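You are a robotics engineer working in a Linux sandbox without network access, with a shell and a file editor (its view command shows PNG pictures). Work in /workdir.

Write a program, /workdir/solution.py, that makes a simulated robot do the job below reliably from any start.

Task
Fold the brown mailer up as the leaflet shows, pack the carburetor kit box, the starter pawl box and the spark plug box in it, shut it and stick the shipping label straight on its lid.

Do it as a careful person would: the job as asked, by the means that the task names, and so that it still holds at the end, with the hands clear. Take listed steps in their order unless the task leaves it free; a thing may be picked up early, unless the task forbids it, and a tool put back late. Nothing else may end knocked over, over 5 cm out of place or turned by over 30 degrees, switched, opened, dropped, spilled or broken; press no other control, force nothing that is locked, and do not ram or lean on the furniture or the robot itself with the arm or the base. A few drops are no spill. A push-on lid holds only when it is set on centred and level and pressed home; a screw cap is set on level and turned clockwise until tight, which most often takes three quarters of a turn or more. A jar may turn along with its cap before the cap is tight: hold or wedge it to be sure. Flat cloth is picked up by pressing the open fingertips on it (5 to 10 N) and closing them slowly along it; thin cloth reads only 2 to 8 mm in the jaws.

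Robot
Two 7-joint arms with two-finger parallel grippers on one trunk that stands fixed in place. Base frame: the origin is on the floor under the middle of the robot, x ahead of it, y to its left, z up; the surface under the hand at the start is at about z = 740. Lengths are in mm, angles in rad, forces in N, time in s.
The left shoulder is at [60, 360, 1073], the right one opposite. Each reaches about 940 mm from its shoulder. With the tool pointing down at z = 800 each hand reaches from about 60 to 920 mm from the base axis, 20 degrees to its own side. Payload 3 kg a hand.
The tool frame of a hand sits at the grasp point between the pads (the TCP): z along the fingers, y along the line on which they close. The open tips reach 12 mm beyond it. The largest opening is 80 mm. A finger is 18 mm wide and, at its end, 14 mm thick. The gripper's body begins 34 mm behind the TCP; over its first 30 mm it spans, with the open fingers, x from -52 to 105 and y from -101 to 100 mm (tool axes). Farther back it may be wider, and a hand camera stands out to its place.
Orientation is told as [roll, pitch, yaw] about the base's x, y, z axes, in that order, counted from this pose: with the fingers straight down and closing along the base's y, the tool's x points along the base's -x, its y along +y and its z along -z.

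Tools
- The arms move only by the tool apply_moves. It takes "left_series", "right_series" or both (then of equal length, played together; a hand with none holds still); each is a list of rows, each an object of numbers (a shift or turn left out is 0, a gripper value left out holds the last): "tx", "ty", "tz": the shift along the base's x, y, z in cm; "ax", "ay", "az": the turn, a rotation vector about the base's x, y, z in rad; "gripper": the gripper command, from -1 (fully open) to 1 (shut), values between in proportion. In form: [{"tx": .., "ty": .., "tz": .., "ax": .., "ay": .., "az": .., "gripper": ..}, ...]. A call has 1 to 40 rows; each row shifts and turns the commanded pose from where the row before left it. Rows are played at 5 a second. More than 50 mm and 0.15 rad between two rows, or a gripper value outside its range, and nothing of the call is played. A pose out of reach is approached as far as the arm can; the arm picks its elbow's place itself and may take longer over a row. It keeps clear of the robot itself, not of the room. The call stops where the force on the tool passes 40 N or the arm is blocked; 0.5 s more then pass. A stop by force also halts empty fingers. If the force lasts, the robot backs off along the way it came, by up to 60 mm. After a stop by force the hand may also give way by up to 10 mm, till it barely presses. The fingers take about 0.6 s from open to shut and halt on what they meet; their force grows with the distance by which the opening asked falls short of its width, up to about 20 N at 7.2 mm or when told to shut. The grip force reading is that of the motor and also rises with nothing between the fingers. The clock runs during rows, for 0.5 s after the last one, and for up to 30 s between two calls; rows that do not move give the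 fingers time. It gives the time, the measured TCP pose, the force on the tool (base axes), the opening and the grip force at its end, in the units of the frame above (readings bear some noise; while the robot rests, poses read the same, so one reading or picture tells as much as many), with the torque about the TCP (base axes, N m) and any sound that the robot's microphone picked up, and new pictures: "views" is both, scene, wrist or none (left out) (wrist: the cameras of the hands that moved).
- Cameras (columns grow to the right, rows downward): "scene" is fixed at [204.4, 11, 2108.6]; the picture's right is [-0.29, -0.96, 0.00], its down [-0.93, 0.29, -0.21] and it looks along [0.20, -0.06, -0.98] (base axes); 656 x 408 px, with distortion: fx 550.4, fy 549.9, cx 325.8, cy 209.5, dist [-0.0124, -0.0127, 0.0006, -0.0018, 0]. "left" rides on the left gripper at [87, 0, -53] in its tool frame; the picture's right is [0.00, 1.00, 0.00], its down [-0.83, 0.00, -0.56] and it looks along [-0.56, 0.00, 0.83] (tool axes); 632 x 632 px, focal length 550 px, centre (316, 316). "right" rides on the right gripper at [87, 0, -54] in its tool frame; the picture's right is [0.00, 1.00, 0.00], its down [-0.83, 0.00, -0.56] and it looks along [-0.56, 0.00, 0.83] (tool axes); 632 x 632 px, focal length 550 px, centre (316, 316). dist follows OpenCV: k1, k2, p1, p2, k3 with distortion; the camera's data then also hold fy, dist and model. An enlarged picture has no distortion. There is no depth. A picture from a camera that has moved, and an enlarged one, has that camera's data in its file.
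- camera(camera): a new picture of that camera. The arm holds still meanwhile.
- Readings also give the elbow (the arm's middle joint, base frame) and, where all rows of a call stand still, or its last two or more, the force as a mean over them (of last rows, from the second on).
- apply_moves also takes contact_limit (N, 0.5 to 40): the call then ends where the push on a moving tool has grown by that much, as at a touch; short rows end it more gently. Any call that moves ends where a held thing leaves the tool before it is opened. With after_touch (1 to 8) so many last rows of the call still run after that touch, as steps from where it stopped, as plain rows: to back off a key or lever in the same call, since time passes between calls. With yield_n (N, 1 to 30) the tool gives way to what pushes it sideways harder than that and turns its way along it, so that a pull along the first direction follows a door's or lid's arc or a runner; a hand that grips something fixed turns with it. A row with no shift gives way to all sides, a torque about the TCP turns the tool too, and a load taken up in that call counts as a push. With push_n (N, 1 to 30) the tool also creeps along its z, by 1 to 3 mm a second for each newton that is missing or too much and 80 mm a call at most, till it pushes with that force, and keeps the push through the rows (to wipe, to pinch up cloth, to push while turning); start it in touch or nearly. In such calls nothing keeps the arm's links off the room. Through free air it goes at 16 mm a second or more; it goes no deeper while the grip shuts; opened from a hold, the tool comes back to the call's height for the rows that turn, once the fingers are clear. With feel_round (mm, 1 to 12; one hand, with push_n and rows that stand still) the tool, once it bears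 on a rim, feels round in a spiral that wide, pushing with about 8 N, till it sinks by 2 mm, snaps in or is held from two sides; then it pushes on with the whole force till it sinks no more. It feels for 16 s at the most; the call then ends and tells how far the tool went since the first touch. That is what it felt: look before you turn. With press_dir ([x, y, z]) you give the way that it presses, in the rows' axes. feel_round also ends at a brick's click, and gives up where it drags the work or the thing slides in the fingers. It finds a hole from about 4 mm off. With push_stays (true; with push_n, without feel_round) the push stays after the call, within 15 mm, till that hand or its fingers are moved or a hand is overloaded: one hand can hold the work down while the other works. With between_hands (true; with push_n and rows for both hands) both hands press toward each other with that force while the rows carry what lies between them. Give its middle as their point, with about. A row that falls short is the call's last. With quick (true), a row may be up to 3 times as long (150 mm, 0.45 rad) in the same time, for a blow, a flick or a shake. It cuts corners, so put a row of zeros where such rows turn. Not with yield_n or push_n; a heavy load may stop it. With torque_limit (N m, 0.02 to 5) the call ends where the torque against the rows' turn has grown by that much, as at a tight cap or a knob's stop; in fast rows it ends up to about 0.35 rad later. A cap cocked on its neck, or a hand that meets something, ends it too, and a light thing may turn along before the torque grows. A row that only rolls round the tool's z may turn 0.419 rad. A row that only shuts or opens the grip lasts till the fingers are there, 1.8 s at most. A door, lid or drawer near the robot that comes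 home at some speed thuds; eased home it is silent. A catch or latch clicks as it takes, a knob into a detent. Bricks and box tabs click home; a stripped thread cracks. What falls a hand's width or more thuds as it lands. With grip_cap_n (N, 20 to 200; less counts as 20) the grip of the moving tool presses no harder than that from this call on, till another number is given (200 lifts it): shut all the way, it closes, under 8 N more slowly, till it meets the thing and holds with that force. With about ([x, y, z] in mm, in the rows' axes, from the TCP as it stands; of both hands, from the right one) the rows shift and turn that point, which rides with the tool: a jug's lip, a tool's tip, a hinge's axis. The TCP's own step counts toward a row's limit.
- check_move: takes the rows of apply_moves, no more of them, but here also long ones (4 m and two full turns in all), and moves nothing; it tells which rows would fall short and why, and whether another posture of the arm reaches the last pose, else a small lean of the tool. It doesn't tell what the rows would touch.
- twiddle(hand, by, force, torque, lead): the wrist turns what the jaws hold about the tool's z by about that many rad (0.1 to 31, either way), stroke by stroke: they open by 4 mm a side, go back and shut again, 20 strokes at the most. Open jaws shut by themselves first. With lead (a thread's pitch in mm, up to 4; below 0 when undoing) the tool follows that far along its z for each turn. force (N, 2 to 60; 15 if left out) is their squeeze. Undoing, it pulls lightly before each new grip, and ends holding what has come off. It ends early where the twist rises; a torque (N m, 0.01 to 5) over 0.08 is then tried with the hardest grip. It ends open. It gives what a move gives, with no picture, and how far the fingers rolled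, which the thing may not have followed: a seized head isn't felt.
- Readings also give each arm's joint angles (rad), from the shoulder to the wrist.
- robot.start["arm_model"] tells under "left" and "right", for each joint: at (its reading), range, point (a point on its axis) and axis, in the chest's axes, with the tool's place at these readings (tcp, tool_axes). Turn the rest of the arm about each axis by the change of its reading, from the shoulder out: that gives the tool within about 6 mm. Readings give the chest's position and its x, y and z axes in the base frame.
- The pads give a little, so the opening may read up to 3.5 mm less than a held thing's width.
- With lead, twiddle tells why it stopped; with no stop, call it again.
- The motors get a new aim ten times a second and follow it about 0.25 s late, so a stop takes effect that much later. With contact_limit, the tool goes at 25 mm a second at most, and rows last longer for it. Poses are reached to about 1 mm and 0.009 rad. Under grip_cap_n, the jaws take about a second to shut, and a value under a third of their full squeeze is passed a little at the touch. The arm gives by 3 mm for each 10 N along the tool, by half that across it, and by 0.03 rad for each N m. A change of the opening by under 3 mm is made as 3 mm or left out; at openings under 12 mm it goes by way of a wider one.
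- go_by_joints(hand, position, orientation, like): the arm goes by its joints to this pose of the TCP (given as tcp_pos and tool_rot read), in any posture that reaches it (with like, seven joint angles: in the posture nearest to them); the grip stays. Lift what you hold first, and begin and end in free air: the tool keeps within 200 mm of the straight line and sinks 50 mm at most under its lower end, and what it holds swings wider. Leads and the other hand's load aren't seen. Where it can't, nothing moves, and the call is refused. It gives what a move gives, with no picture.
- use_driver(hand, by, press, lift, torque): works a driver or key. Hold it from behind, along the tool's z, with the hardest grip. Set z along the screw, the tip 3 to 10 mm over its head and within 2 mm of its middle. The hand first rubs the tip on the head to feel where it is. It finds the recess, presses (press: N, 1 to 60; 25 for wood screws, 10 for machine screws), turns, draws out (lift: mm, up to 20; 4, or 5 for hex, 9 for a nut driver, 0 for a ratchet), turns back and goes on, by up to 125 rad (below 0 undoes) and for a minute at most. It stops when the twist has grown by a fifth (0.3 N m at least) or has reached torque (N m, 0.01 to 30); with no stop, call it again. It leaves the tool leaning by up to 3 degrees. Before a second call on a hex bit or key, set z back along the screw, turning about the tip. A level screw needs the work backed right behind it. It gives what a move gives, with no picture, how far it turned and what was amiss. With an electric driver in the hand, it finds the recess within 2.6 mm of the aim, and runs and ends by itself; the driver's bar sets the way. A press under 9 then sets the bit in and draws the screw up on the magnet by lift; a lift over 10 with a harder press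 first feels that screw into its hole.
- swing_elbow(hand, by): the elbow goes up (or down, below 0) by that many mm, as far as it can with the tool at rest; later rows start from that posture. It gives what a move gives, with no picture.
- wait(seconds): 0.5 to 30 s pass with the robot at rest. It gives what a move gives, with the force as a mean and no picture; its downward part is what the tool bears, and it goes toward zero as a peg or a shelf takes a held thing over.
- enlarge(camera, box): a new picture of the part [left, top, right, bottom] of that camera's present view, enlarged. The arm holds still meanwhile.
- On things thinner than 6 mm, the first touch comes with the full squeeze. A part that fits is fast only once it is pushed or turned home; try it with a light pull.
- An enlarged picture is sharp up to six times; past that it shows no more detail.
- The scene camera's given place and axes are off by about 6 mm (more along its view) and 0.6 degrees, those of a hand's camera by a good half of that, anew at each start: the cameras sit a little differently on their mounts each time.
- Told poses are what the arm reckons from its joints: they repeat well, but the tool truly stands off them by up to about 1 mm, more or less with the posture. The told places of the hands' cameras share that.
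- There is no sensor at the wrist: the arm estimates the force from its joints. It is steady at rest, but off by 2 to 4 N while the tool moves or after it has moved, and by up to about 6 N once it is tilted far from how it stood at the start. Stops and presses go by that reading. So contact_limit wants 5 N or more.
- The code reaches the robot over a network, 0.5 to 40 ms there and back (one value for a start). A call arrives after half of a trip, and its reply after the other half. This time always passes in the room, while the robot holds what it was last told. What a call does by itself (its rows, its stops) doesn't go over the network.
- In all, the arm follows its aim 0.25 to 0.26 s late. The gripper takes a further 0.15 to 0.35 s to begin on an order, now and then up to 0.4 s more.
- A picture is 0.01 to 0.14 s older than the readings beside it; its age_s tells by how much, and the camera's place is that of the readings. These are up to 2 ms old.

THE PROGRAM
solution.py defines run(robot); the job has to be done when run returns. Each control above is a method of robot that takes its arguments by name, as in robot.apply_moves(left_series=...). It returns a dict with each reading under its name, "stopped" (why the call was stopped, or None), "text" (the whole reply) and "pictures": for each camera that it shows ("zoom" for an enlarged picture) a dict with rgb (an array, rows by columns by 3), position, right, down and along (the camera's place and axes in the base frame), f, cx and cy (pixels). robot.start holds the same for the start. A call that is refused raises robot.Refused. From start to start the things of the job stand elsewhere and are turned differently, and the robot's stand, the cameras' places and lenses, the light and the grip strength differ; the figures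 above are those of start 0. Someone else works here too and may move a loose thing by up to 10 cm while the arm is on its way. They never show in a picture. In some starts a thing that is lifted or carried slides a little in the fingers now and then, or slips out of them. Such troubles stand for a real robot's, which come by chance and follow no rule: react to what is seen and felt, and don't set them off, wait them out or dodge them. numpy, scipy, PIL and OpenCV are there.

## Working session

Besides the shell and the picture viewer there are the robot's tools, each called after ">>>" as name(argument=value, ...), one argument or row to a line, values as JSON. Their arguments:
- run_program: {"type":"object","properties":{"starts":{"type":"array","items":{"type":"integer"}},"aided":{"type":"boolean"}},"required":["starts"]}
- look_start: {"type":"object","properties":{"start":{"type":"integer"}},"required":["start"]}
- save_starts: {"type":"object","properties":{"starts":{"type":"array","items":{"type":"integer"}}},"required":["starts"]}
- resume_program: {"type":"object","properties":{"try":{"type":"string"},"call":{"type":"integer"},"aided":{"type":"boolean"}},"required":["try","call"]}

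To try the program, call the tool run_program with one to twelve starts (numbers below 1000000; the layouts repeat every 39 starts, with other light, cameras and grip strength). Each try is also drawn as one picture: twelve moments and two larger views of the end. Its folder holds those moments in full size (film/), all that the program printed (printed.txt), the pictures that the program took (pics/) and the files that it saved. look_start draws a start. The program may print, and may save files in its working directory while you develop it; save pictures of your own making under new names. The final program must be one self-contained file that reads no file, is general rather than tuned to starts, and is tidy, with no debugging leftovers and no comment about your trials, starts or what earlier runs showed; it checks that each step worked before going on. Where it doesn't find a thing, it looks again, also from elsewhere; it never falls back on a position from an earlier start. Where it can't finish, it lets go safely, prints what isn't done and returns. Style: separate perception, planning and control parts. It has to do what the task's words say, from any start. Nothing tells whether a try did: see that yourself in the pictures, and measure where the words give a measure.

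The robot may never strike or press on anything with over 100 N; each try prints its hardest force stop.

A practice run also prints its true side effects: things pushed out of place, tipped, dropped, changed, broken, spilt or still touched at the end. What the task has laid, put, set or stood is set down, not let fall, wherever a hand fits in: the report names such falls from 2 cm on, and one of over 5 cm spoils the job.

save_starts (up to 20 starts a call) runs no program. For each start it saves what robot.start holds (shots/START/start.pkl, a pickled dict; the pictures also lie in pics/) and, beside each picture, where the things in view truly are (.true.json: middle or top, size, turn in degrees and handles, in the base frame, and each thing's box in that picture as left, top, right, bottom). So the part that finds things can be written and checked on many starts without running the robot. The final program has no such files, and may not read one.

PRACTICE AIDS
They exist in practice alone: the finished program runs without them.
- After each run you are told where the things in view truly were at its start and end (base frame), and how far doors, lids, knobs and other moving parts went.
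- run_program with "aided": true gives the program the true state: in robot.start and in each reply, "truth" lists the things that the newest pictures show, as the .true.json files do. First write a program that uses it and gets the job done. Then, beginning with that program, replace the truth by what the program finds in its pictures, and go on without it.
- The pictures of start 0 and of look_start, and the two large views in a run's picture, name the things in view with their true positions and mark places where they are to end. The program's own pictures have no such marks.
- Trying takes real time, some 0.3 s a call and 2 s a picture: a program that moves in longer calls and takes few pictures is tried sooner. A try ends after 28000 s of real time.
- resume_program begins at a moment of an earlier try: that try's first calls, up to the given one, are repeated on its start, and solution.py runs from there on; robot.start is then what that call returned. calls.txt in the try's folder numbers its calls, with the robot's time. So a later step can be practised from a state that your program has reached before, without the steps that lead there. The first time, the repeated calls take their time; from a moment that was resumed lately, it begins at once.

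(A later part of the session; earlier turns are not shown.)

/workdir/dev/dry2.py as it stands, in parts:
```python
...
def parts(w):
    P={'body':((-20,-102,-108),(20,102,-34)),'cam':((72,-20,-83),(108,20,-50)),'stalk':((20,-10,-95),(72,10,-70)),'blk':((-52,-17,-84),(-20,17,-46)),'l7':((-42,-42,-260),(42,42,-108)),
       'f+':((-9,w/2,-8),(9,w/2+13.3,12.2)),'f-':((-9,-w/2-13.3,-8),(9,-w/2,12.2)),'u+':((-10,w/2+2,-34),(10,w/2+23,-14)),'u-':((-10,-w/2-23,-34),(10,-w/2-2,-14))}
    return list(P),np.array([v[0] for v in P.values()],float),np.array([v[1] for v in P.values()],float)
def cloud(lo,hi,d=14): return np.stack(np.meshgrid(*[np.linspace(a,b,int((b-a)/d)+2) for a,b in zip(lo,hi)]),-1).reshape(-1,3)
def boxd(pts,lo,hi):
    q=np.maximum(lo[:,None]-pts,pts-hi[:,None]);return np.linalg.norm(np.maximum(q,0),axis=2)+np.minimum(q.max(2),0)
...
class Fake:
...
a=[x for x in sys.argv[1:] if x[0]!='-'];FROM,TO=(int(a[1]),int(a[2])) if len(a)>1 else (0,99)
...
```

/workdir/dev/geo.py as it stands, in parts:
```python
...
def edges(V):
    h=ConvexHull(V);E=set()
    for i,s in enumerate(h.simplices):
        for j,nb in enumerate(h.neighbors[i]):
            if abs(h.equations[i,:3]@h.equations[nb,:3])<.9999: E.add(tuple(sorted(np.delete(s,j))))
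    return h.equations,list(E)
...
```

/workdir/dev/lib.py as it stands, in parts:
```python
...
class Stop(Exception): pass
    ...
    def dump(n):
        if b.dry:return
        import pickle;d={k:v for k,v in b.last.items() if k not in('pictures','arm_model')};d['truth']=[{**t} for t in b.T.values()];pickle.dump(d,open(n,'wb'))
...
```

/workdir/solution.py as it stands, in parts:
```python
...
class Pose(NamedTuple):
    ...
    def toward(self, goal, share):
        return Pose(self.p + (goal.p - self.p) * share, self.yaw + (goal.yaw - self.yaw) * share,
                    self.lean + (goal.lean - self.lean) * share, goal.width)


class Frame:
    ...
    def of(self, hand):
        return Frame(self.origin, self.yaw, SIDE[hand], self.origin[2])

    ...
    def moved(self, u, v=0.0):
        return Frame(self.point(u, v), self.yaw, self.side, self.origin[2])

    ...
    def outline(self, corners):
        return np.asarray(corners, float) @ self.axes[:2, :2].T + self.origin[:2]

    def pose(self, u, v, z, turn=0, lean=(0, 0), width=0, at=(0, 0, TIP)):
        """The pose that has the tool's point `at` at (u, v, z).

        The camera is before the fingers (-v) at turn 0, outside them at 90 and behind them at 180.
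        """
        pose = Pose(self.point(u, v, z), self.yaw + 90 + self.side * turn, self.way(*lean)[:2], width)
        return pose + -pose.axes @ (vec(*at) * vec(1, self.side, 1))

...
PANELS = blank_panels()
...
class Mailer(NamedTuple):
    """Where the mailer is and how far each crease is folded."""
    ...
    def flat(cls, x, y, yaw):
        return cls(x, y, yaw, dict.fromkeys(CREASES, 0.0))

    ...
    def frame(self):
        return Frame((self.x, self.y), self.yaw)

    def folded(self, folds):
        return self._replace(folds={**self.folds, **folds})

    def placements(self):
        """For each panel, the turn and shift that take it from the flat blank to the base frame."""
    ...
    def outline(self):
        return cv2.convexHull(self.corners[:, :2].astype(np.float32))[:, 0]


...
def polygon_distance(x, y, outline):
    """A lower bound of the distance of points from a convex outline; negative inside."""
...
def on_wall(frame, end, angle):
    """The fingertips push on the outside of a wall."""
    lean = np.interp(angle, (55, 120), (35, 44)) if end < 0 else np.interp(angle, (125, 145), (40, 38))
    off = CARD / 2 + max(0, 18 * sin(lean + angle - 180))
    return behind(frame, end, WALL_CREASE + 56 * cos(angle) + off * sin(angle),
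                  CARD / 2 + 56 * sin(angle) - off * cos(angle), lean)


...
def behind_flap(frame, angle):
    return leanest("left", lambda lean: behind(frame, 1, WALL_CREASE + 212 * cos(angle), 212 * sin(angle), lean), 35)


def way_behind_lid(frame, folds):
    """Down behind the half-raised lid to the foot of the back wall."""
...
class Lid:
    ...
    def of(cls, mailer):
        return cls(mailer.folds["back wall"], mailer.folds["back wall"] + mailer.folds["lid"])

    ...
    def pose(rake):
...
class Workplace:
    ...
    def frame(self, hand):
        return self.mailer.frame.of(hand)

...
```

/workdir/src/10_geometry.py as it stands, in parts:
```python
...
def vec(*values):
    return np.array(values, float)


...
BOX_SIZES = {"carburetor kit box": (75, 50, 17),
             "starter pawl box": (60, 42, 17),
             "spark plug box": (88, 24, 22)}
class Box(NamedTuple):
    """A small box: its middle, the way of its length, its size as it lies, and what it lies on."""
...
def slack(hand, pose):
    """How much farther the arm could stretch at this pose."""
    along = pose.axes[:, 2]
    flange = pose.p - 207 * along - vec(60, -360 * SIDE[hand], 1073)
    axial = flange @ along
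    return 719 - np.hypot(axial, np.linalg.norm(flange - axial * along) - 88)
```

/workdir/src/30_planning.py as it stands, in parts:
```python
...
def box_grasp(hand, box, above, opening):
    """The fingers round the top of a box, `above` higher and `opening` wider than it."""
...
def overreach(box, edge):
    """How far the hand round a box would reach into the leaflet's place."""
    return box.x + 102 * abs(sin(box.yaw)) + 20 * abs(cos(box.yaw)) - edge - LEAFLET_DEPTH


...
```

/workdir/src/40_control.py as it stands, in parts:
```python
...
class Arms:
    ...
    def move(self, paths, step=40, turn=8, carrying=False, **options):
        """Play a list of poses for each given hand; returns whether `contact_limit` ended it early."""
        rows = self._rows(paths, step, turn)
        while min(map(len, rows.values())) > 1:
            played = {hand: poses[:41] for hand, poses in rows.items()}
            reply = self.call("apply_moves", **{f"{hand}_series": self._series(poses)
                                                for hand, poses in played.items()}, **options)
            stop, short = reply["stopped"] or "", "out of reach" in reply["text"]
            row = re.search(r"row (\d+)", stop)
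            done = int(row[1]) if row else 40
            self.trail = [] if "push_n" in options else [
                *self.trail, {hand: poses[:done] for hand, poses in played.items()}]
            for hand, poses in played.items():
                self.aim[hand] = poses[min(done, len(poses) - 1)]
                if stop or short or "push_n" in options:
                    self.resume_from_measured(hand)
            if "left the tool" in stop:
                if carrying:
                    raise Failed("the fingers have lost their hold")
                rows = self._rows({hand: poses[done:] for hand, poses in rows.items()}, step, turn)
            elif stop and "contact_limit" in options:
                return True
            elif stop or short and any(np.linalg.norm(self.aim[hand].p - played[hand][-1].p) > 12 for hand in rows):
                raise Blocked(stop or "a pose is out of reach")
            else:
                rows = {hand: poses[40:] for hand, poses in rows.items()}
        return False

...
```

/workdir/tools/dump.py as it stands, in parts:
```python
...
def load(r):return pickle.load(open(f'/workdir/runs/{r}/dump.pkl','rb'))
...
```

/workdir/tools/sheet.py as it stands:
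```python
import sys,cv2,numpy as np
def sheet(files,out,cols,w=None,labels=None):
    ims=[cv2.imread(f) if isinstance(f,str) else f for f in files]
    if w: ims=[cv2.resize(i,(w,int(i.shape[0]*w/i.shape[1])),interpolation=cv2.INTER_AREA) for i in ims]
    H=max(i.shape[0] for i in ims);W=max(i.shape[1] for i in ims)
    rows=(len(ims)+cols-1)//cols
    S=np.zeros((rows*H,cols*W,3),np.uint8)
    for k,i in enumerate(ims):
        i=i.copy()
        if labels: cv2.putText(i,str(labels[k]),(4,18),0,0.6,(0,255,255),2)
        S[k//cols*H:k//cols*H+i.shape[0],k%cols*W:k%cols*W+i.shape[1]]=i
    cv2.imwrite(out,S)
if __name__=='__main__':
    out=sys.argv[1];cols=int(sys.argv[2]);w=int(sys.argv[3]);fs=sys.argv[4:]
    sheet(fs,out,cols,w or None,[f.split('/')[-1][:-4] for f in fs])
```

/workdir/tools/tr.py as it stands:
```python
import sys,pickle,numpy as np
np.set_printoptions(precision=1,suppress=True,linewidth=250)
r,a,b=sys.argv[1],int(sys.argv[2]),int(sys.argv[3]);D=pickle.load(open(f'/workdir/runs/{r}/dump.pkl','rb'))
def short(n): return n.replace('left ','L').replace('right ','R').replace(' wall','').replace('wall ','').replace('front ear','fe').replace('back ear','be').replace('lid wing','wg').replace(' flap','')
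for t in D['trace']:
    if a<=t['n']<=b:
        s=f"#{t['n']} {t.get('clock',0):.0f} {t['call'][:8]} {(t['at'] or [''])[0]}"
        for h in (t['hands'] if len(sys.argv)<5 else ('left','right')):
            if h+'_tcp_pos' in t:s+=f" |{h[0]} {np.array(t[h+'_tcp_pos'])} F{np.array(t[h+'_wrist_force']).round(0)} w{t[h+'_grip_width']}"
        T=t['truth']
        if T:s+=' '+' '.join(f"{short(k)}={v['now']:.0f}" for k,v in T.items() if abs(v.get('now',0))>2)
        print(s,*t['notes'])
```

```bash
cd /workdir; f(){ echo "== $1"; python3 tools/tr.py 070_start$1 $2 $3 $4 | grep -v " camera\| enlarge" | sed -E 's/apply_mo //;s/[LR](fe|be|outer|top|inner)=-?[0-9]+ ?//g' | cut -c1-${5:-200}; }; f 32 97 112 b 180; f 23 114 122 b 180;  f 34 50 52 b 180; f 35 34 48 "" 150; sed -n 1,12p runs/070_start32/calls.txt | cut -c1-150; ls runs/070_start35/pics | wc -l
```

```text
== 32
#100 137 pinch:1541 |l [683.8 111.  924.3] F[1. 0. 0.] w80.1 |r [340.2  66.7 787.1] F[0. 1. 2.] w35.9 front=84 
#101 140 pinch:1542 |l [683.9 111.  924.2] F[0. 1. 0.] w80.1 |r [340.9  65.5 787.1] F[0. 0. 1.] w2.9 front=85 
#105 143 raise_lid:1804 |l [684.   85.9 853.1] F[1. 0. 1.] w80.1 |r [352.3  48.9 862.6] F[-1.  2.  1.] w0.0 front=84 STOP stopped in row 11 (right hand): the held thing left the to
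#106 146 raise_lid:1804 |l [684.1  42.  786.6] F[2. 0. 1.] w80.1 |r [353.6  46.4 869.6] F[-1.  3. -0.] w0.0 front=84 
#107 149 raise_lid:1807 |l [681.8  47.8 806. ] F[-0.  1.  0.] w80.1 |r [340.3  63.2 819.3] F[-1.  1.  4.] w0.0 front=76 STOP stopped in row 13 (right hand): the force on the tool p
#108 150 back_off:1617 |l [681.6  47.4 808.6] F[0. 1. 2.] w80.1 |r [337.2  64.3 818.1] F[-2.  3.  6.] w0.0 front=72 STOP stopped in row 3 (right hand): the force on the tool passed
#109 152 let_go:1599 |l [681.9  47.7 808.5] F[-0.  1.  2.] w80.1 |r [337.1  64.3 817.9] F[-2.  3.  6.] w0.0 front=72 
#110 153 let_go:1601 |l [682.7  93.1 862.3] F[ 0.  0. -0.] w80.1 |r [337.1  64.3 817.9] F[-2.  2.  6.] w0.0 front=72 
#111 154 let_go:1602 |l [682.2  93.1 930.1] F[ 0. -0.  0.] w80.1 |r [337.1  64.2 817.9] F[-2.  2.  6.] w0.0 front=72 
#112 157 let_go:1599 |l [682.2  92.6 929.8] F[ 0. -0.  0.] w80.1 |r [336.4  64.4 817.8] F[-1.  2.  2.] w23.9 front=72 
== 23
#114 164 raise_lid:1804 |l [677.6  28.8 786. ] F[ 0. -1. -1.] w80.0 |r [348.8  40.1 870. ] F[-0.  1.  2.] w2.9 front=84 
#115 168 raise_lid:1807 |l [669.3  36.8 835.9] F[ 2. -1. -1.] w80.0 |r [336.9  59.8 788. ] F[ 1. -2.  3.] w2.9 front=96 
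#116 171 unpinch:1548 |l [669.3  36.8 835.5] F[ 2. -1. -2.] w80.0 |r [329.2  59.8 881.4] F[ 2. -1.  1.] w29.9 front=84 
#117 172 press:1530 |l [669.3  36.8 835.6] F[ 2. -1. -2.] w80.0 |r [328.9  60.1 881.8] F[ 2. -1.  0.] w0.0 front=84 
#118 175 go_by_jo press:1530 |l [669.3  36.8 835.6] F[ 1. -1. -1.] w80.0 |r [368.3  22.6 877.1] F[ 1. -1.  1.] w0.0 front=84 
#119 176 press:1533 |l [669.2  36.7 835.7] F[ 1. -2. -2.] w80.0 |r [367.5  22.3 773.7] F[ 1. -0.  2.] w0.0 front=84 
#120 179 press:1534 |l [669.1  36.6 835.5] F[ 1. -2. -3.] w80.0 |r [368.6  21.7 756.8] F[ 1. -9. 24.] w0.0 front=84 lid=10 back=13 
#121 180 press:1534 |l [669.2  36.7 835.4] F[ 3. -2. -2.] w80.0 |r [368.3  22.1 759. ] F[ 1. -0.  4.] w2.9 front=84 lid=6 back=8 STOP stopped in row 1 (right hand): the force on th
#122 181 let_go:1599 |l [669.2  36.7 835.5] F[ 3. -2. -3.] w80.0 |r [368.5  22.  758.8] F[ 1. -0.  7.] w1.0 front=84 lid=6 back=8 
== 34
#50 68 stroke:1688 |l [548.8 136.2 768.2] F[ 0.  1. -1.] w0.0 |r [ 577.6 -122.1  768.4] F[-1.  0. -1.] w0.0 
#51 70 stroke:1690 |l [548.5 136.3 755.3] F[-3.  2.  9.] w0.0 |r [ 576.7 -121.6  755.1] F[-1. -2.  8.] w0.0 
#52 72 stroke:1692 |l [582.2 133.8 755.3] F[-1.  1.  2.] w0.0 |r [ 547.9 -122.1  755.5] F[-4.  1.  2.] w0.0  STOP stopped in row 5 (left hand): the force on the tool passed its lim
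== 35
#34 50 go_by_jo go_round:1526 |l [827.9 173.3 884. ] F[-0. -1. -2.] w66.0 
#37 52 pick_box:1736 |l [827.4 173.7 787.4] F[ 1. -2. -1.] w66.0 
#38 54 pick_box:1737 |l [828.3 173.7 768. ] F[ 1. -2.  0.] w66.0  STOP stopped in row 6 (left hand): the force on the tool changed by as much as was a
#39 55 pick_box:1744 |l [827.6 173.9 867.8] F[ 1.  0. -1.] w66.0 
#40 56 go_by_jo find_box_again:1711 |l [827.9 173.8 884.1] F[ 1. -1. -2.] w66.0 
#43 57 go_by_jo find_box_again:1711 |l [870.5 145.7 883.4] F[-0.  0. -2.] w66.0 
#46 59 pick_box:1736 |l [872.5 146.1 786.8] F[ 0. -3. -1.] w66.0 
#47 60 pick_box:1737 |l [872.3 145.4 766.2] F[ 0. -0. -0.] w66.0  STOP stopped in row 6 (left hand): the force on the tool changed by as much as was a
#48 62 pick_box:1744 |l [871.8 145.9 865.5] F[ 1. -1. -1.] w66.0 
1 4.0 s go_by_joints
2 8.2 s go_by_joints
3 8.3 s camera
4 8.4 s camera
5 8.5 s camera
6 8.8 s enlarge
7 11.3 s go_by_joints
8 13.4 s go_by_joints
9 14.3 s go_by_joints
10 14.3 s camera
11 14.4 s camera
12 18.9 s go_by_joints
82
```

```bash
cd /workdir; python3 - <<'E'
import pickle,numpy as np,glob
for r in sorted(glob.glob('runs/070_*')):
    D=pickle.load(open(r+'/dump.pkl','rb'));last={};out=[]
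    for t in D['trace']:
        for k,v in t['truth'].items():
            if k in('carburetor kit box','starter pawl box','spark plug box','shipping label','label feeder'):
                p=np.array(v['centre'][:2]);
                if k in last and np.linalg.norm(p-last[k][0])>8 and not any(a.startswith(('pack','set_','park')) for a in t['at']) and t['n']<240: out.append(f"{k[:5]} {last[k][1]}->{t['n']} {t['at'][:1]} {(p-last[k][0]).round()}")
                last[k]=(p,t['n'])
    g=[t.get('right_grasp_force') for t in D['trace'] if t['at'] and t['at'][0].startswith('pinch:1542') and 'right' in t['hands']]
    print(r[-7:],g[:3],out[:5])
E
python3 - <<'E'
import sys,json;sys.argv=['x','0']
exec(open('/workdir/dev/dry2.py').read().split("if __name__")[0])
L=[]
for n in range(39):
    r=Fake(n)
    for k in BOX_SIZES:
        if k in r.T:
            t=r.T[k];b=Box(*t['centre'][:2],t['yaw'],BOX_SIZES[k]);p=box_grasp('left',b,0,16)
            s=slack('left',p._replace(lean=vec(0,0)))
            if s<25 or overreach(b,r.edge)>0:L.append((n,k[:4],round(s),round(np.hypot(*p.lean)),round(overreach(b,r.edge))))
print(L)
E
```

```text
start14 [39.4, 40.1, 40.0] []
start19 [40.5] []
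_start2 [28.1, 28.2, 28.1] []
start20 [28.1, 27.4, 27.8] []
start23 [24.1, 24.0, 23.7] []
start24 [35.1, 34.6, 35.4] []
start25 [39.9] []
start27 [45.2, 45.1, 45.1] []
start32 [22.8, 22.9] ["shipp 155->156 ['go_round:1526'] [ 31. -23.]"]
start34 [42.8] []
start35 [] []
_start7 [36.3] []
[(10, 'star', 57, 0, 39), (15, 'carb', 14, 1, -39), (20, 'carb', 118, 0, 24), (23, 'star', 92, 0, 46), (25, 'star', -35, 17, 65), (32, 'carb', 101, 0, 34), (35, 'carb', 8, 2, -62), (37, 'star', 22, 0, -2)]
```

```bash
cd /workdir; cat tools/dump.py | head -50; python3 - <<'E'
import pickle,numpy as np,glob
D=pickle.load(open('runs/070_start35/dump.pkl','rb'))
for t in D['trace'][:50]:
    v=t['truth'].get('carburetor kit box')
    if t['n']>26:print(t['n'],t['call'],t['at'][:1],v and (v['centre'],v['yaw']), t.get('left_tool_rot'))
print([(n,r[0]) for n,r in D['shots']][:30])
E
```

```text
import sys,pickle,glob,json;sys.path.insert(0,'/workdir');sys.path.insert(0,'/workdir/tools')
exec(''.join(open(f).read() for f in sorted(glob.glob('/workdir/src/[1-5]*.py'))+['/workdir/src/90_dev.py']).replace('def run(','def run_('))
from sheet import sheet
def load(r):return pickle.load(open(f'/workdir/runs/{r}/dump.pkl','rb'))
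def mkview(raw,D,errors=None):
    cam,p,mount,sph=raw;rgb=cv2.imdecode(p['rgb'],1)[...,::-1];v=View(cam,{**p,'rgb':rgb},mount,sph);v.tone-=D['tones'][cam];v.rgb=rgb;v.correct((errors or D['errors'])[cam]);return v
def overlay(v,*ms,w=None):
    im=np.ascontiguousarray(v.rgb[...,::-1]*(.6+.4*v.clear[...,None])).astype(np.uint8)
    for m,c in zip(ms,((0,255,0),(0,0,255),(255,0,0))):
        for P in (m.polygons().values() if m else []):
            if v.depth(P).min()>10:cv2.polylines(im,[np.round(v.project(P)*16).astype(np.int32)],True,c,1,cv2.LINE_AA,4)
    return cv2.resize(im,None,fx=w/max(im.shape),fy=w/max(im.shape),interpolation=cv2.INTER_AREA) if w else im
27 go_by_joints ['survey:1654'] ([829.0, 172.0, 748.0], 40.0) [-0.004, 0.002, -1.573]
28 go_by_joints ['survey:1654'] ([829.0, 172.0, 748.0], 40.0) [-0.004, 0.002, -1.573]
29 go_by_joints ['park_box:1752'] ([829.0, 172.0, 748.0], 40.0) [-0.004, 0.002, -1.573]
30 go_by_joints ['park_box:1752'] ([829.0, 172.0, 748.0], 40.0) [-0.004, 0.002, -1.573]
31 apply_moves ['go_round:1526'] ([829.0, 172.0, 748.0], 40.0) [-0.004, 0.002, -1.573]
32 go_by_joints ['go_round:1526'] ([829.0, 172.0, 748.0], 40.0) [0.004, -0.012, -0.694]
33 go_by_joints ['go_round:1526'] ([829.0, 172.0, 748.0], 40.0) [-0.014, -0.026, 0.269]
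34 go_by_joints ['go_round:1526'] ([829.0, 172.0, 748.0], 40.0) [-0.026, -0.016, 0.7]
35 camera ['find_box_again:1712'] ([829.0, 172.0, 748.0], 40.0) None
36 camera ['find_box_again:1712'] ([829.0, 172.0, 748.0], 40.0) None
37 apply_moves ['pick_box:1736'] ([876.0, 142.0, 748.0], 37.0) [-0.028, -0.017, 0.7]
38 apply_moves ['pick_box:1737'] ([876.0, 142.0, 748.0], 37.0) [-0.038, -0.018, 0.698]
39 apply_moves ['pick_box:1744'] ([876.0, 142.0, 748.0], 37.0) [-0.026, -0.022, 0.698]
40 go_by_joints ['find_box_again:1711'] ([876.0, 142.0, 748.0], 37.0) [-0.026, -0.022, 0.698]
41 camera ['find_box_again:1712'] ([876.0, 142.0, 748.0], 37.0) None
42 camera ['find_box_again:1712'] ([876.0, 142.0, 748.0], 37.0) None
43 go_by_joints ['find_box_again:1711'] ([876.0, 142.0, 748.0], 37.0) [-0.26, -0.208, 0.661]
44 camera ['find_box_again:1712'] ([876.0, 142.0, 748.0], 37.0) None
45 camera ['find_box_again:1712'] ([876.0, 142.0, 748.0], 37.0) None
46 apply_moves ['pick_box:1736'] ([876.0, 142.0, 748.0], 37.0) [-0.275, -0.213, 0.672]
47 apply_moves ['pick_box:1737'] ([876.0, 142.0, 748.0], 37.0) [-0.274, -0.211, 0.672]
48 apply_moves ['pick_box:1744'] ([876.0, 142.0, 748.0], 37.0) [-0.274, -0.211, 0.672]
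49 go_by_joints ['find_box_again:1711'] ([876.0, 142.0, 748.0], 37.0) [-0.276, -0.213, 0.672]
[(3, 'scene'), (4, 'left'), (5, 'right'), (6, 'scene'), (9, 'left'), (10, 'scene'), (13, 'left'), (14, 'scene'), (20, 'right'), (21, 'scene'), (24, 'right'), (25, 'scene'), (35, 'left'), (36, 'scene'), (41, 'left'), (42, 'scene'), (44, 'left'), (45, 'scene'), (50, 'left'), (51, 'scene'), (57, 'left'), (58, 'scene'), (63, 'left'), (64, 'scene'), (76, 'scene'), (77, 'scene'), (78, 'left'), (79, 'right'), (86, 'left'), (87, 'scene')]
```

```bash
cd /workdir; cat > /tmp/bw.py <<'E'
import sys;sys.argv=['x','0']
exec(open('/workdir/dev/dry2.py').read().split("if __name__")[0])
def lidangle(m,pose):
    """least lid angle that clears the hand; and touching part"""
    N,lo,hi=parts(pose.width);hit=None
    for a in np.arange(m.folds['back wall'],130,1.):
        pl=m.folded({'back wall':a}).placements();ks=('back wall','lid','tuck flap','left lid wing')
        pts=np.concatenate([PCD[k]@pl[k][0][:,:2].T+pl[k][1] for k in ks]);flat=np.concatenate([PCD[k] for k in ks])
        d=boxd((pts-pose.p)@pose.axes,lo,hi);i,j=np.unravel_index(d.argmin(),d.shape)
        if d.min()>0.5:return a,hit or ('free',round(d.min()),N[i])
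        hit=(N[i],flat[j].round().tolist(),((pts[j]-pose.p)@pose.axes).round().tolist())
    return a,hit
PCD={k:(lambda g,p:g[polygon_distance(*g.T,p.outline)<.5])(cloud(p.outline.min(0).tolist()+[0],p.outline.max(0).tolist()+[0],4)[::2,:2],p) for k,p in PANELS.items()}
if __name__=='__main__':
  for x,y in((472,21),(406,0)):
    m=Mailer.flat(x,y,-91).folded({'back wall':42});F=m.frame.of('left').moved(32)
    W=[behind_flap(F,37),*way_behind_lid(F,m.folds),on_wall(F,1,80)]
    print(x)
    for a,b in zip(W,W[1:]):
        for s in(.33,.66,1):p=a.toward(b,s);print(p.p.round(),round(np.hypot(*p.lean)),*lidangle(m,p))
E
OMP_NUM_THREADS=1 python3 /tmp/bw.py; python3 -c "
import json;E=json.load(open('/workdir/tools/edges.json'));print(sorted((round(v),int(k)) for k,v in E.items()))"; sed -n '/def.*back/,/^def /p' runs/047*/solution.py | head -30
```

```text
472
[727.  49. 867.] 16 42.0 ('free', 3, 'body')
[737.  48. 859.] 13 42.0 ('free', 7, 'blk')
[748.  48. 849.] 10 45.0 ('blk', [-31.0, 304.0], [-49.0, 1.0, -53.0])
[734.  48. 837.] 14 47.0 ('blk', [-43.0, 304.0], [-50.0, -11.0, -69.0])
[721.  49. 825.] 17 48.0 ('blk', [-39.0, 300.0], [-50.0, -7.0, -80.0])
[707.  49. 812.] 21 48.0 ('blk', [-35.0, 288.0], [-51.0, -3.0, -82.0])
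[703.  49. 801.] 22 46.0 ('blk', [-27.0, 277.0], [-50.0, 5.0, -80.0])
[699.  49. 789.] 22 46.0 ('l7', [-43.0, 304.0], [-41.0, -11.0, -117.0])
[695.  49. 778.] 23 45.0 ('l7', [-31.0, 304.0], [-39.0, 1.0, -127.0])
[650.  50. 785.] 29 53.0 ('l7', [-39.0, 304.0], [-42.0, -7.0, -145.0])
[606.  51. 792.] 34 66.0 ('blk', [-28.0, 194.0], [-52.0, 4.0, -48.0])
[560.  51. 800.] 40 84.0 ('blk', [-36.0, 190.0], [-52.0, -4.0, -46.0])
406
[662.  28. 864.] 30 42.0 ('free', 14, 'body')
[673.  27. 855.] 27 42.0 ('free', 14, 'blk')
[684.  27. 846.] 24 42.0 ('free', 9, 'blk')
[670.  27. 834.] 28 43.0 ('blk', [-24.0, 304.0], [-52.0, 8.0, -51.0])
[657.  28. 821.] 31 43.0 ('blk', [-24.0, 304.0], [-50.0, 8.0, -66.0])
[643.  28. 809.] 35 43.0 ('blk', [-24.0, 304.0], [-50.0, 8.0, -81.0])
[639.  28. 797.] 35 42.0 ('free', 3, 'blk')
[635.  28. 786.] 35 42.0 ('free', 8, 'blk')
[630.  28. 775.] 35 42.0 ('free', 14, 'blk')
[585.  29. 783.] 37 49.0 ('blk', [-27.0, 249.0], [-51.0, 5.0, -84.0])
[540.  30. 791.] 38 64.0 ('blk', [-48.0, 194.0], [-52.0, -16.0, -46.0])
[494.  30. 800.] 40 84.0 ('blk', [-32.0, 190.0], [-52.0, 0.0, -46.0])
[(249, 28), (257, 14), (263, 31), (287, 16), (293, 0), (293, 23), (294, 20), (298, 2), (300, 27), (302, 12), (302, 17), (302, 32), (304, 30), (305, 33), (318, 21), (336, 29), (338, 5), (340, 24), (342, 10), (344, 1), (348, 6), (350, 18), (350, 38), (352, 9), (352, 22), (359, 36), (383, 19), (392, 11), (400, 25), (400, 37), (401, 4), (402, 3), (402, 8), (402, 26), (403, 7), (403, 15), (412, 13), (413, 34), (450, 35)]
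def back(b):
    F=here(b);L=F.of('left');P=['back wall','lid','tuck flap']
    b.go('left',[L(230,-80,170,180),L(260,100,170,180),L(130,290,120,180)]);b.go('right',[F(60,20,170,120,(5,10)),F(30,-10,170,0,(0,-5))])
    hold(b,'right',18,-20,-30,0,(0,-10));h='left';F=here(b).of(h)
    E=Edge(F,(30,304),(0,1),180);R=242.3;get_under(b,h,E,R,P)
    lam=lambda th:np.interp(th,(5,20,55),(0,22,35))
    for ths in((7,10,15),(20,25,30,35),(40,50,55,60,65,75),(85,95,105)):
        b.go(h,[swing(h,E,R,th,np.interp(th,(10,55,60,70),(11,6,7,30)),lam(th),np.interp(th,(7,20),(.5,-.5))) for th in ths],step=8,views='both');rep(b,f'{ths} {E.where(b.pose(h))} {tip(b)}',h)
    b.wait(5)
    b.go(h,[swing(h,E,R,th,28,lam(th),-3) for th in(90,75,65,55,45)],step=15,views='scene');rep(b,'free')
    G=Edge(F,(30,61.7),(0,1),180);a,c=b.T['back wall']['now'],b.T['lid']['now']
    if b.dry:a,c=50,10
    k=64.8*A(cos(a),sin(a));e=A(cos(a+c),sin(a+c));n=A(e[1],-e[0]);top=k+177*e;p0=k+e*(30-k[1]+55*e[0])/e[1]+55*n
    b.go(h,[leanest(h,lambda l:G(*q,l),35) for q in(top-25*e+62*n,top-80*e+60*n,p0)],step=15,views='both');rep(b,f'behind {top} {p0} {b.cmd[h].lean}',h)
    W=lambda th,r=56:on_wall(F,30,th,r,180,np.interp(th,(125,145),(40,38)),1)
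    for ths in((80,),(90,100,110),(120,130),(140,),(145,),(150,)):
        b.go(h,[W(th) for th in ths],step=5,views='both');rep(b,f'{ths} {b.force("right")}',h)
    b.wait(12);rep(b,'held',h,'scene')
    b.go(h,[W(th) for th in(130,110,90,70)]+[G(100,45,30),leanest(h,lambda l:G(160,160,l),20)],step=10);rep(b,'free',h,'scene')
    b.go('right',b.cmd['right']+F.d(0,0,100),step=20);rep(b,'free',h,'scene')
def job(b):
```

```bash
cd /workdir; ls; wc -l src/*.py; cat mk.sh
```

```text
__pycache__
dev
mk.sh
pics
runs
shots
solution.py
src
start0
tools
v
   372 src/10_geometry.py
   252 src/20_perception.py
     6 src/22_track.py
    85 src/25_things.py
    45 src/28_eyes.py
   508 src/30_planning.py
   158 src/40_control.py
   650 src/50_job.py
    80 src/90_dev.py
  2156 total
#!/bin/bash
# mk.sh "TRUTH=2;UNTIL=99;ATTEMPTS=1" [run:step ...]   |   mk.sh final
cd /workdir
if [ "$1" = final ]; then cat src/[1-5]*.py > solution.py; else
cat src/[1-5]*.py src/90_dev.py > solution.py; echo "TRUTH=1;UNTIL=99;$1" >> solution.py; shift
python3 - "$@" >> solution.py <<'P'
import sys,pickle,zlib,base64,glob
S=[]
for a in sys.argv[1:]:
    r,i,*k=a.split(':');st=[s for s in pickle.load(open(f'runs/{r}/states.pkl','rb')) if s['step']==int(i)][int(k[0]) if k else 0];S.append(st);print(r,'call',st['n'],st['clock'],file=sys.stderr)
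print(f"STATES=pickle.loads(zlib.decompress(base64.b64decode({base64.b64encode(zlib.compress(pickle.dumps(S)))!r})))")
P
fi
python3 -m py_compile solution.py && echo ok
```

```bash
cd /workdir; cat src/10_geometry.py; cat src/22_track.py; cat src/28_eyes.py
```

```text
"""Fold a roll-end mailer, pack three boxes in it, shut it and stick a label on its lid.

The file has five parts: geometry, perception, planning, control and the job itself.
Lengths are in mm, forces in N and angles in degrees (joint angles in rad).
"""
import functools
import itertools
import re
from typing import NamedTuple

import cv2
import numpy as np
from scipy.optimize import least_squares
from scipy.spatial.transform import Rotation


class Failed(Exception):
    """A step did not come out as it should."""


# ======================================================================================
# Geometry
# ======================================================================================

X, Y, Z = np.eye(3)
TABLE = 740.0                            # height of the table top
HANDS = ("left", "right")
SIDE = {"right": 1, "left": -1}
OTHER = {"left": "right", "right": "left"}
TIP = 12.2                               # the fingertips lie this far beyond the TCP
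FINGER = 13.3                            # thickness of a fingertip along the closing line
FINGERS_DOWN = np.diag([-1.0, 1.0, -1.0])


def vec(*values):
    return np.array(values, float)


def sin(angle):
    return np.sin(np.radians(angle))


def cos(angle):
    return np.cos(np.radians(angle))


def bearing(x, y):
    return np.degrees(np.arctan2(y, x))


def wrap(angle, middle=0.0, period=360.0):
    """The equivalent of an angle that lies nearest to `middle`."""
    return (angle - middle + period / 2) % period - period / 2 + middle


def unit(vector):
    return np.asarray(vector, float) / np.linalg.norm(vector)


def rotation(axis, angle):
    x, y, z = unit(axis)
    cross = np.array([[0, -z, y], [z, 0, -x], [-y, x, 0]])
    return np.eye(3) + sin(angle) * cross + (1 - cos(angle)) * cross @ cross


def tilt_matrix(lean):
    """The turn that tips an upright thing by |lean| degrees toward the direction of `lean`."""
    return Rotation.from_rotvec(np.radians(vec(-lean[1], lean[0], 0))).as_matrix()


def rectangle(left, right, near, far):
    return np.array([(left, near), (right, near), (right, far), (left, far)], float)


class Pose(NamedTuple):
    """A hand: its TCP, its turn about the vertical, its lean and its opening."""

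    p: np.ndarray
    yaw: float
    lean: np.ndarray
    width: float

    @classmethod
    def from_axes(cls, hand, p, axes, width):
        up = -axes[:, 2]
        level = np.hypot(*up[:2])
        lean = up[:2] / max(level, 1e-9) * bearing(up[2], level)
        upright = tilt_matrix(lean).T @ axes @ FINGERS_DOWN
        return cls(np.array(p, float), wrap(bearing(*upright[:2, 0]), 90 * SIDE[hand]), lean, width)

    @property
    def axes(self):
        return tilt_matrix(self.lean) @ rotation(Z, self.yaw) @ FINGERS_DOWN

    def __add__(self, shift):
        return self._replace(p=self.p + shift)

    def grip(self, width):
        return self._replace(width=width)

    def drawn_back(self, distance):
        return self + -distance * self.axes[:, 2]

    def toward(self, goal, share):
        return Pose(self.p + (goal.p - self.p) * share, self.yaw + (goal.yaw - self.yaw) * share,
                    self.lean + (goal.lean - self.lean) * share, goal.width)


class Frame:
    """Level axes of a thing: u to its right, v to its back, z up.

    The frame `of` the left hand mirrors u, so that one plan serves both hands.
    """

    def __init__(self, origin, yaw, side=1, height=TABLE):
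        self.origin = vec(origin[0], origin[1], height)
        self.yaw, self.side = yaw, side
        self.axes = rotation(Z, yaw) * vec(side, 1, 1)

    def of(self, hand):
        return Frame(self.origin, self.yaw, SIDE[hand], self.origin[2])

    @property
    def hand(self):
        return "right" if self.side > 0 else "left"

    def moved(self, u, v=0.0):
        return Frame(self.point(u, v), self.yaw, self.side, self.origin[2])

    def point(self, u, v, z=0.0):
        return self.origin + self.way(u, v, z)

    def way(self, u, v, z=0.0):
        return self.axes @ vec(u, v, z)

    def local(self, points):
        return (points - self.origin) @ self.axes

    def outline(self, corners):
        return np.asarray(corners, float) @ self.axes[:2, :2].T + self.origin[:2]

    def pose(self, u, v, z, turn=0, lean=(0, 0), width=0, at=(0, 0, TIP)):
        """The pose that has the tool's point `at` at (u, v, z).

        The camera is before the fingers (-v) at turn 0, outside them at 90 and behind them at 180.
        """
        pose = Pose(self.point(u, v, z), self.yaw + 90 + self.side * turn, self.way(*lean)[:2], width)
        return pose + -pose.axes @ (vec(*at) * vec(1, self.side, 1))

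    def aimed(self, place, along, closing, width, at=(0, 0, TIP)):
        """The pose that has `at` at `place`, with given ways of the fingers and the closing line."""
        z = unit(self.way(*along))
        y = self.way(*closing) * self.side
        y = unit(y - z * (y @ z))
        axes = np.c_[np.cross(y, z), y, z]
        p = self.point(*place) - axes @ (vec(*at) * vec(1, self.side, 1))
        return Pose.from_axes(self.hand, p, axes, width)


class Panel(NamedTuple):
    """A stiff part of the flat blank, hinged to its parent."""

    parent: str
    pivot: tuple
    axis: tuple
    outline: np.ndarray


CARD = 2.8                               # thickness of the board
WALL_CREASE = 61.7                       # the front and back creases, from the middle
SIDE_CREASE = 99.0
EAR_CREASE = 95.3
WING_CREASE = 87.5
WALL = 64.8                              # height of the walls, crease to crease
LID = 119.0
FLAP = 58.5
RIM = 67.0                               # height of the folded box


def blank_panels():
    flap = [(82.3, 245.5), (82.3, 284), (76.4, 298), (62.3, 304)]
    panels = {
        "base": Panel("", (0, 0), (1, 0), rectangle(-99, 99, -61.7, 61.7)),
        "front wall": Panel("base", (0, -61.7), (-1, 0), rectangle(-95.3, 95.3, -126.3, -61.7)),
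        "back wall": Panel("base", (0, 61.7), (1, 0), rectangle(-95.3, 95.3, 61.7, 126.5)),
        "lid": Panel("back wall", (0, 126.5), (1, 0), rectangle(-87.5, 87.5, 126.5, 245.5)),
        "tuck flap": Panel("lid", (0, 245.5), (1, 0), np.r_[flap, np.array(flap[::-1]) * (-1, 1)]),
    }
    ear = np.array([(95.3, 64.5), (152, 64.5), (152, 108), (128, 122), (95.3, 124)])
    wing = [(87.5, 129.5), (101, 133), (115, 142), (127, 155), (142.3, 180), (142.3, 219), (87.5, 239)]
    inner = [(170.5, -58.5), (232.3, -55.7), (235, -44), (235, 44), (232.3, 55.7), (170.5, 58.5)]
    for hand, side in SIDE.items():
        for name, parent, crease, outline in (
                ("front ear", "front wall", 95.3, ear * (1, -1)),
                ("back ear", "back wall", 95.3, ear),
                ("outer wall", "base", 99, rectangle(99, 164, -62.8, 62.8)),
                ("wall top", f"{hand} outer wall", 164, rectangle(164, 170.5, -60, 60)),
                ("inner wall", f"{hand} wall top", 170.5, inner),
                ("lid wing", "lid", 87.5, wing)):
            panels[f"{hand} {name}"] = Panel(parent, (side * crease, 0), (0, -side),
                                             np.array(outline) * (side, 1))
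    return panels


PANELS = blank_panels()
CREASES = tuple(PANELS)[1:]


class Mailer(NamedTuple):
    """Where the mailer is and how far each crease is folded."""

    x: float
    y: float
    yaw: float
    folds: dict

    @classmethod
    def flat(cls, x, y, yaw):
        return cls(x, y, yaw, dict.fromkeys(CREASES, 0.0))

    @property
    def frame(self):
        return Frame((self.x, self.y), self.yaw)

    def folded(self, folds):
        return self._replace(folds={**self.folds, **folds})

    def placements(self):
        """For each panel, the turn and shift that take it from the flat blank to the base frame."""
        placed = {"base": (rotation(Z, self.yaw), vec(self.x, self.y, TABLE + CARD / 2))}
        for name in CREASES:
            panel = PANELS[name]
            turn, shift = placed[panel.parent]
            folded = turn @ rotation((*panel.axis, 0), self.folds[name])
            placed[name] = (folded, shift + (turn - folded)[:, :2] @ panel.pivot)
        return placed

    def polygons(self):
        return {name: PANELS[name].outline @ turn[:, :2].T + shift
                for name, (turn, shift) in self.placements().items()}

    @property
    def corners(self):
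        return np.concatenate(list(self.polygons().values()))

    @property
    def outline(self):
        return cv2.convexHull(self.corners[:, :2].astype(np.float32))[:, 0]


BOX_SIZES = {"carburetor kit box": (75, 50, 17),
             "starter pawl box": (60, 42, 17),
             "spark plug box": (88, 24, 22)}


class Box(NamedTuple):
    """A small box: its middle, the way of its length, its size as it lies, and what it lies on."""

    x: float
    y: float
    yaw: float
    size: tuple
    floor: float = TABLE

    @property
    def outline(self):
        length, width = self.size[0] / 2, self.size[1] / 2
        return Frame((self.x, self.y), self.yaw).outline(rectangle(-length, length, -width, width))

    @property
    def corners(self):
        return np.array([(*corner, self.floor + z) for corner in self.outline for z in (0, self.size[2])])


LABEL = rectangle(-38, 38, -50, 50)      # in the label's own frame
FEEDER = rectangle(-60, 60, -28, 92)
FEEDER_TOP = 815.0


class Kinematics:
    """One arm's joints, from the model that the robot gives."""

    def __init__(self, model, hand, chest):
        self.side = SIDE[hand]
        self.zero = np.array(model["at"])
        self.low, self.high = np.array(model["range"]).T
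        self.low[1] = 0                  # the shoulder is kept on one side of its singular posture
        self.points = np.array(model["point"]) + chest
        self.joint_axes = [unit(axis) for axis in model["axis"]]
        self.tcp = np.array(model["tcp"]) + chest
        self.tool_axes = Rotation.from_matrix(np.array(model["tool_axes"]).T).as_matrix()

    def forward(self, joints):
        """The TCP, the tool's axes, and a point and the axis of each joint."""
        turn, shift, points, axes = np.eye(3), np.zeros(3), [], []
        for point, axis, angle in zip(self.points, self.joint_axes, np.degrees(joints - self.zero)):
            points.append(turn @ point + shift)
            axes.append(turn @ axis)
            turn = turn @ rotation(axis, angle)
            shift = points[-1] - turn @ point
        return turn @ self.tcp + shift, turn @ self.tool_axes, np.array(points), np.array(axes)

    def swivel(self, joints):
        """How far the elbow is swung outward from straight up."""
        points = self.forward(joints)[2]
        line, elbow = unit(points[4] - points[0]), points[3] - points[0]
        up = unit(Z - line * line[2])
        return bearing(elbow @ up, elbow @ np.cross(line, up) * self.side)

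    def room(self, joints):
        """The least distance of a joint from its limits, the elbow's bend aside."""
        return np.delete(np.minimum(joints - self.low, self.high - joints), 3).min()

    def ease(self, joints, pose):
        """The room of these joint angles, less what they miss the pose by."""
        return (min(self.room(joints), 1.5 * (self.high[3] - joints[3]))
                - 20 * np.linalg.norm(self._linearised(joints, pose)[1]))

    def _linearised(self, joints, pose):
        tcp, tool, points, axes = self.forward(joints)
        error = np.r_[(pose.p - tcp) / 300, Rotation.from_matrix(pose.axes @ tool.T).as_rotvec()]
        return np.r_[np.cross(axes, tcp - points).T / 300, axes.T], error

    def reach(self, joints, pose, rounds=4):
        """The joint angles near the given ones that put the tool at the pose."""
        for _ in range(rounds):
            jacobian, error = self._linearised(joints, pose)
            change = jacobian.T @ np.linalg.solve(jacobian @ jacobian.T + 1e-3 * np.eye(6), error)
            joints = joints + change / max(1, abs(change).max() / 0.4)
        return joints

    def posture(self, pose, swivel):
        """Joint angles for a pose, with the elbow as near to `swivel` as the joints' ranges allow."""
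        azimuth = np.arctan2(360 + pose.p[1] * self.side, pose.p[0] - 60)
        guess = vec(azimuth - 1, 0.75, 0.9, 2.4, -1.2, 0.65, azimuth + 0.8 - np.radians(pose.yaw * self.side))
        joints = self.reach(guess, pose, 14)
        for _ in range(40):
            free = np.linalg.svd(self._linearised(joints, pose)[0])[2][-1]
            now = self.swivel(joints)
            step = np.clip((swivel - now) / (self.swivel(joints + free * 0.01) - now) * 0.01, -0.08, 0.08)
            if self.room(joints + step * free) < 0.25:
                if self.room(joints) >= 0.25:
                    break
                step = np.sign(self.room(joints + free * 0.01) - self.room(joints)) * (
                    0.08 if self.room(joints) < 0.15 else 0.03)
            joints = self.reach(joints + step * free, pose, 1)
            if abs(step) < 0.005:
                break
        return self.reach(joints, pose, 2)

    def route(self, joints, poses, goal):
        """Few (pose, joint angles) stops between which joint motion stays close to the poses."""
        postures = [joints]
        for left, pose in zip(range(len(poses) - 1, 0, -1), poses[1:]):
            postures.append(self.reach(postures[-1] + (goal - postures[-1]) / left, pose, 3))
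        stops = [0]
        for end in range(2, len(poses)):
            start = stops[-1]
            line = np.array([pose.p for pose in poses[start:end + 1]])
            passed = [self.forward(postures[start] + (postures[end] - postures[start]) * share)[0]
                      for share in (0.25, 0.5, 0.75)]
            if max(np.linalg.norm(line - point, axis=1).min() for point in passed) > 14:
                stops.append(end - 1)
        return [(poses[stop], postures[stop]) for stop in stops[1:] + [len(poses) - 1]]


def slack(hand, pose):
    """How much farther the arm could stretch at this pose."""
    along = pose.axes[:, 2]
    flange = pose.p - 207 * along - vec(60, -360 * SIDE[hand], 1073)
    axial = flange @ along
    return 719 - np.hypot(axial, np.linalg.norm(flange - axial * along) - 88)


def track_mailer(views, expected, worked):
    spread = {name: 12 if name in worked else 3 for name, angle in expected.folds.items() if name in worked or abs(angle) > 5}
    mailer, found = fit_outline(views, expected, spread)
    return mailer if found > 0.4 else None


class Eyes:
    """Takes pictures, and knows each camera's colour cast and mounting error."""

    def __init__(self, arms):
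        self.arms = arms
        self.errors = {camera: np.zeros(6) for camera in CAMERA_SPREAD}
        self.tones = {}
        self.overview = None

    def _view(self, camera, picture):
        mount = np.eye(3) if camera == "scene" else self.arms.pose(camera).axes
        view = View(camera, picture, mount, robot_spheres(self.arms))
        if camera not in self.tones:
            self.tones[camera] = table_tone(view).astype(np.float32)
        view.tone -= self.tones[camera]
        view.correct(self.errors[camera])
        return view

    def take(self, camera):
        view = self._view(camera, self.arms.call("camera", camera=camera)["pictures"][camera])
        if camera == "scene":
            self.overview = view
        return view

    def close_up(self, points, margin=50):
        """The part of the scene camera's view around some points, enlarged."""
        pixels = self.overview.project(np.concatenate([points + margin * way for way in (X, -X, Y, -Y)]))
        size = np.array(self.overview.clear.shape[::-1])
        low = np.clip(pixels.min(0), 0, size - 40)
        box = [int(edge) for edge in (*low, *np.clip(pixels.max(0), low + 40, size))]
        return self._view("scene", self.arms.call("enlarge", camera="scene", box=box)["pictures"]["zoom"])

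    def around(self, mailer):
        return [self.close_up(mailer.corners), self.take("left"), self.take("right")]

    def calibrate(self, views, blank):
        """Fit the cameras' errors to views of the flat blank; returns the blank, or None."""
        errors = dict(self.errors)
        blank, found = fit_outline(views, blank, {}, errors, (25, 12, 6, 3, 3))
        if found < 0.7:
            return None
        self.errors = errors
        return blank
```

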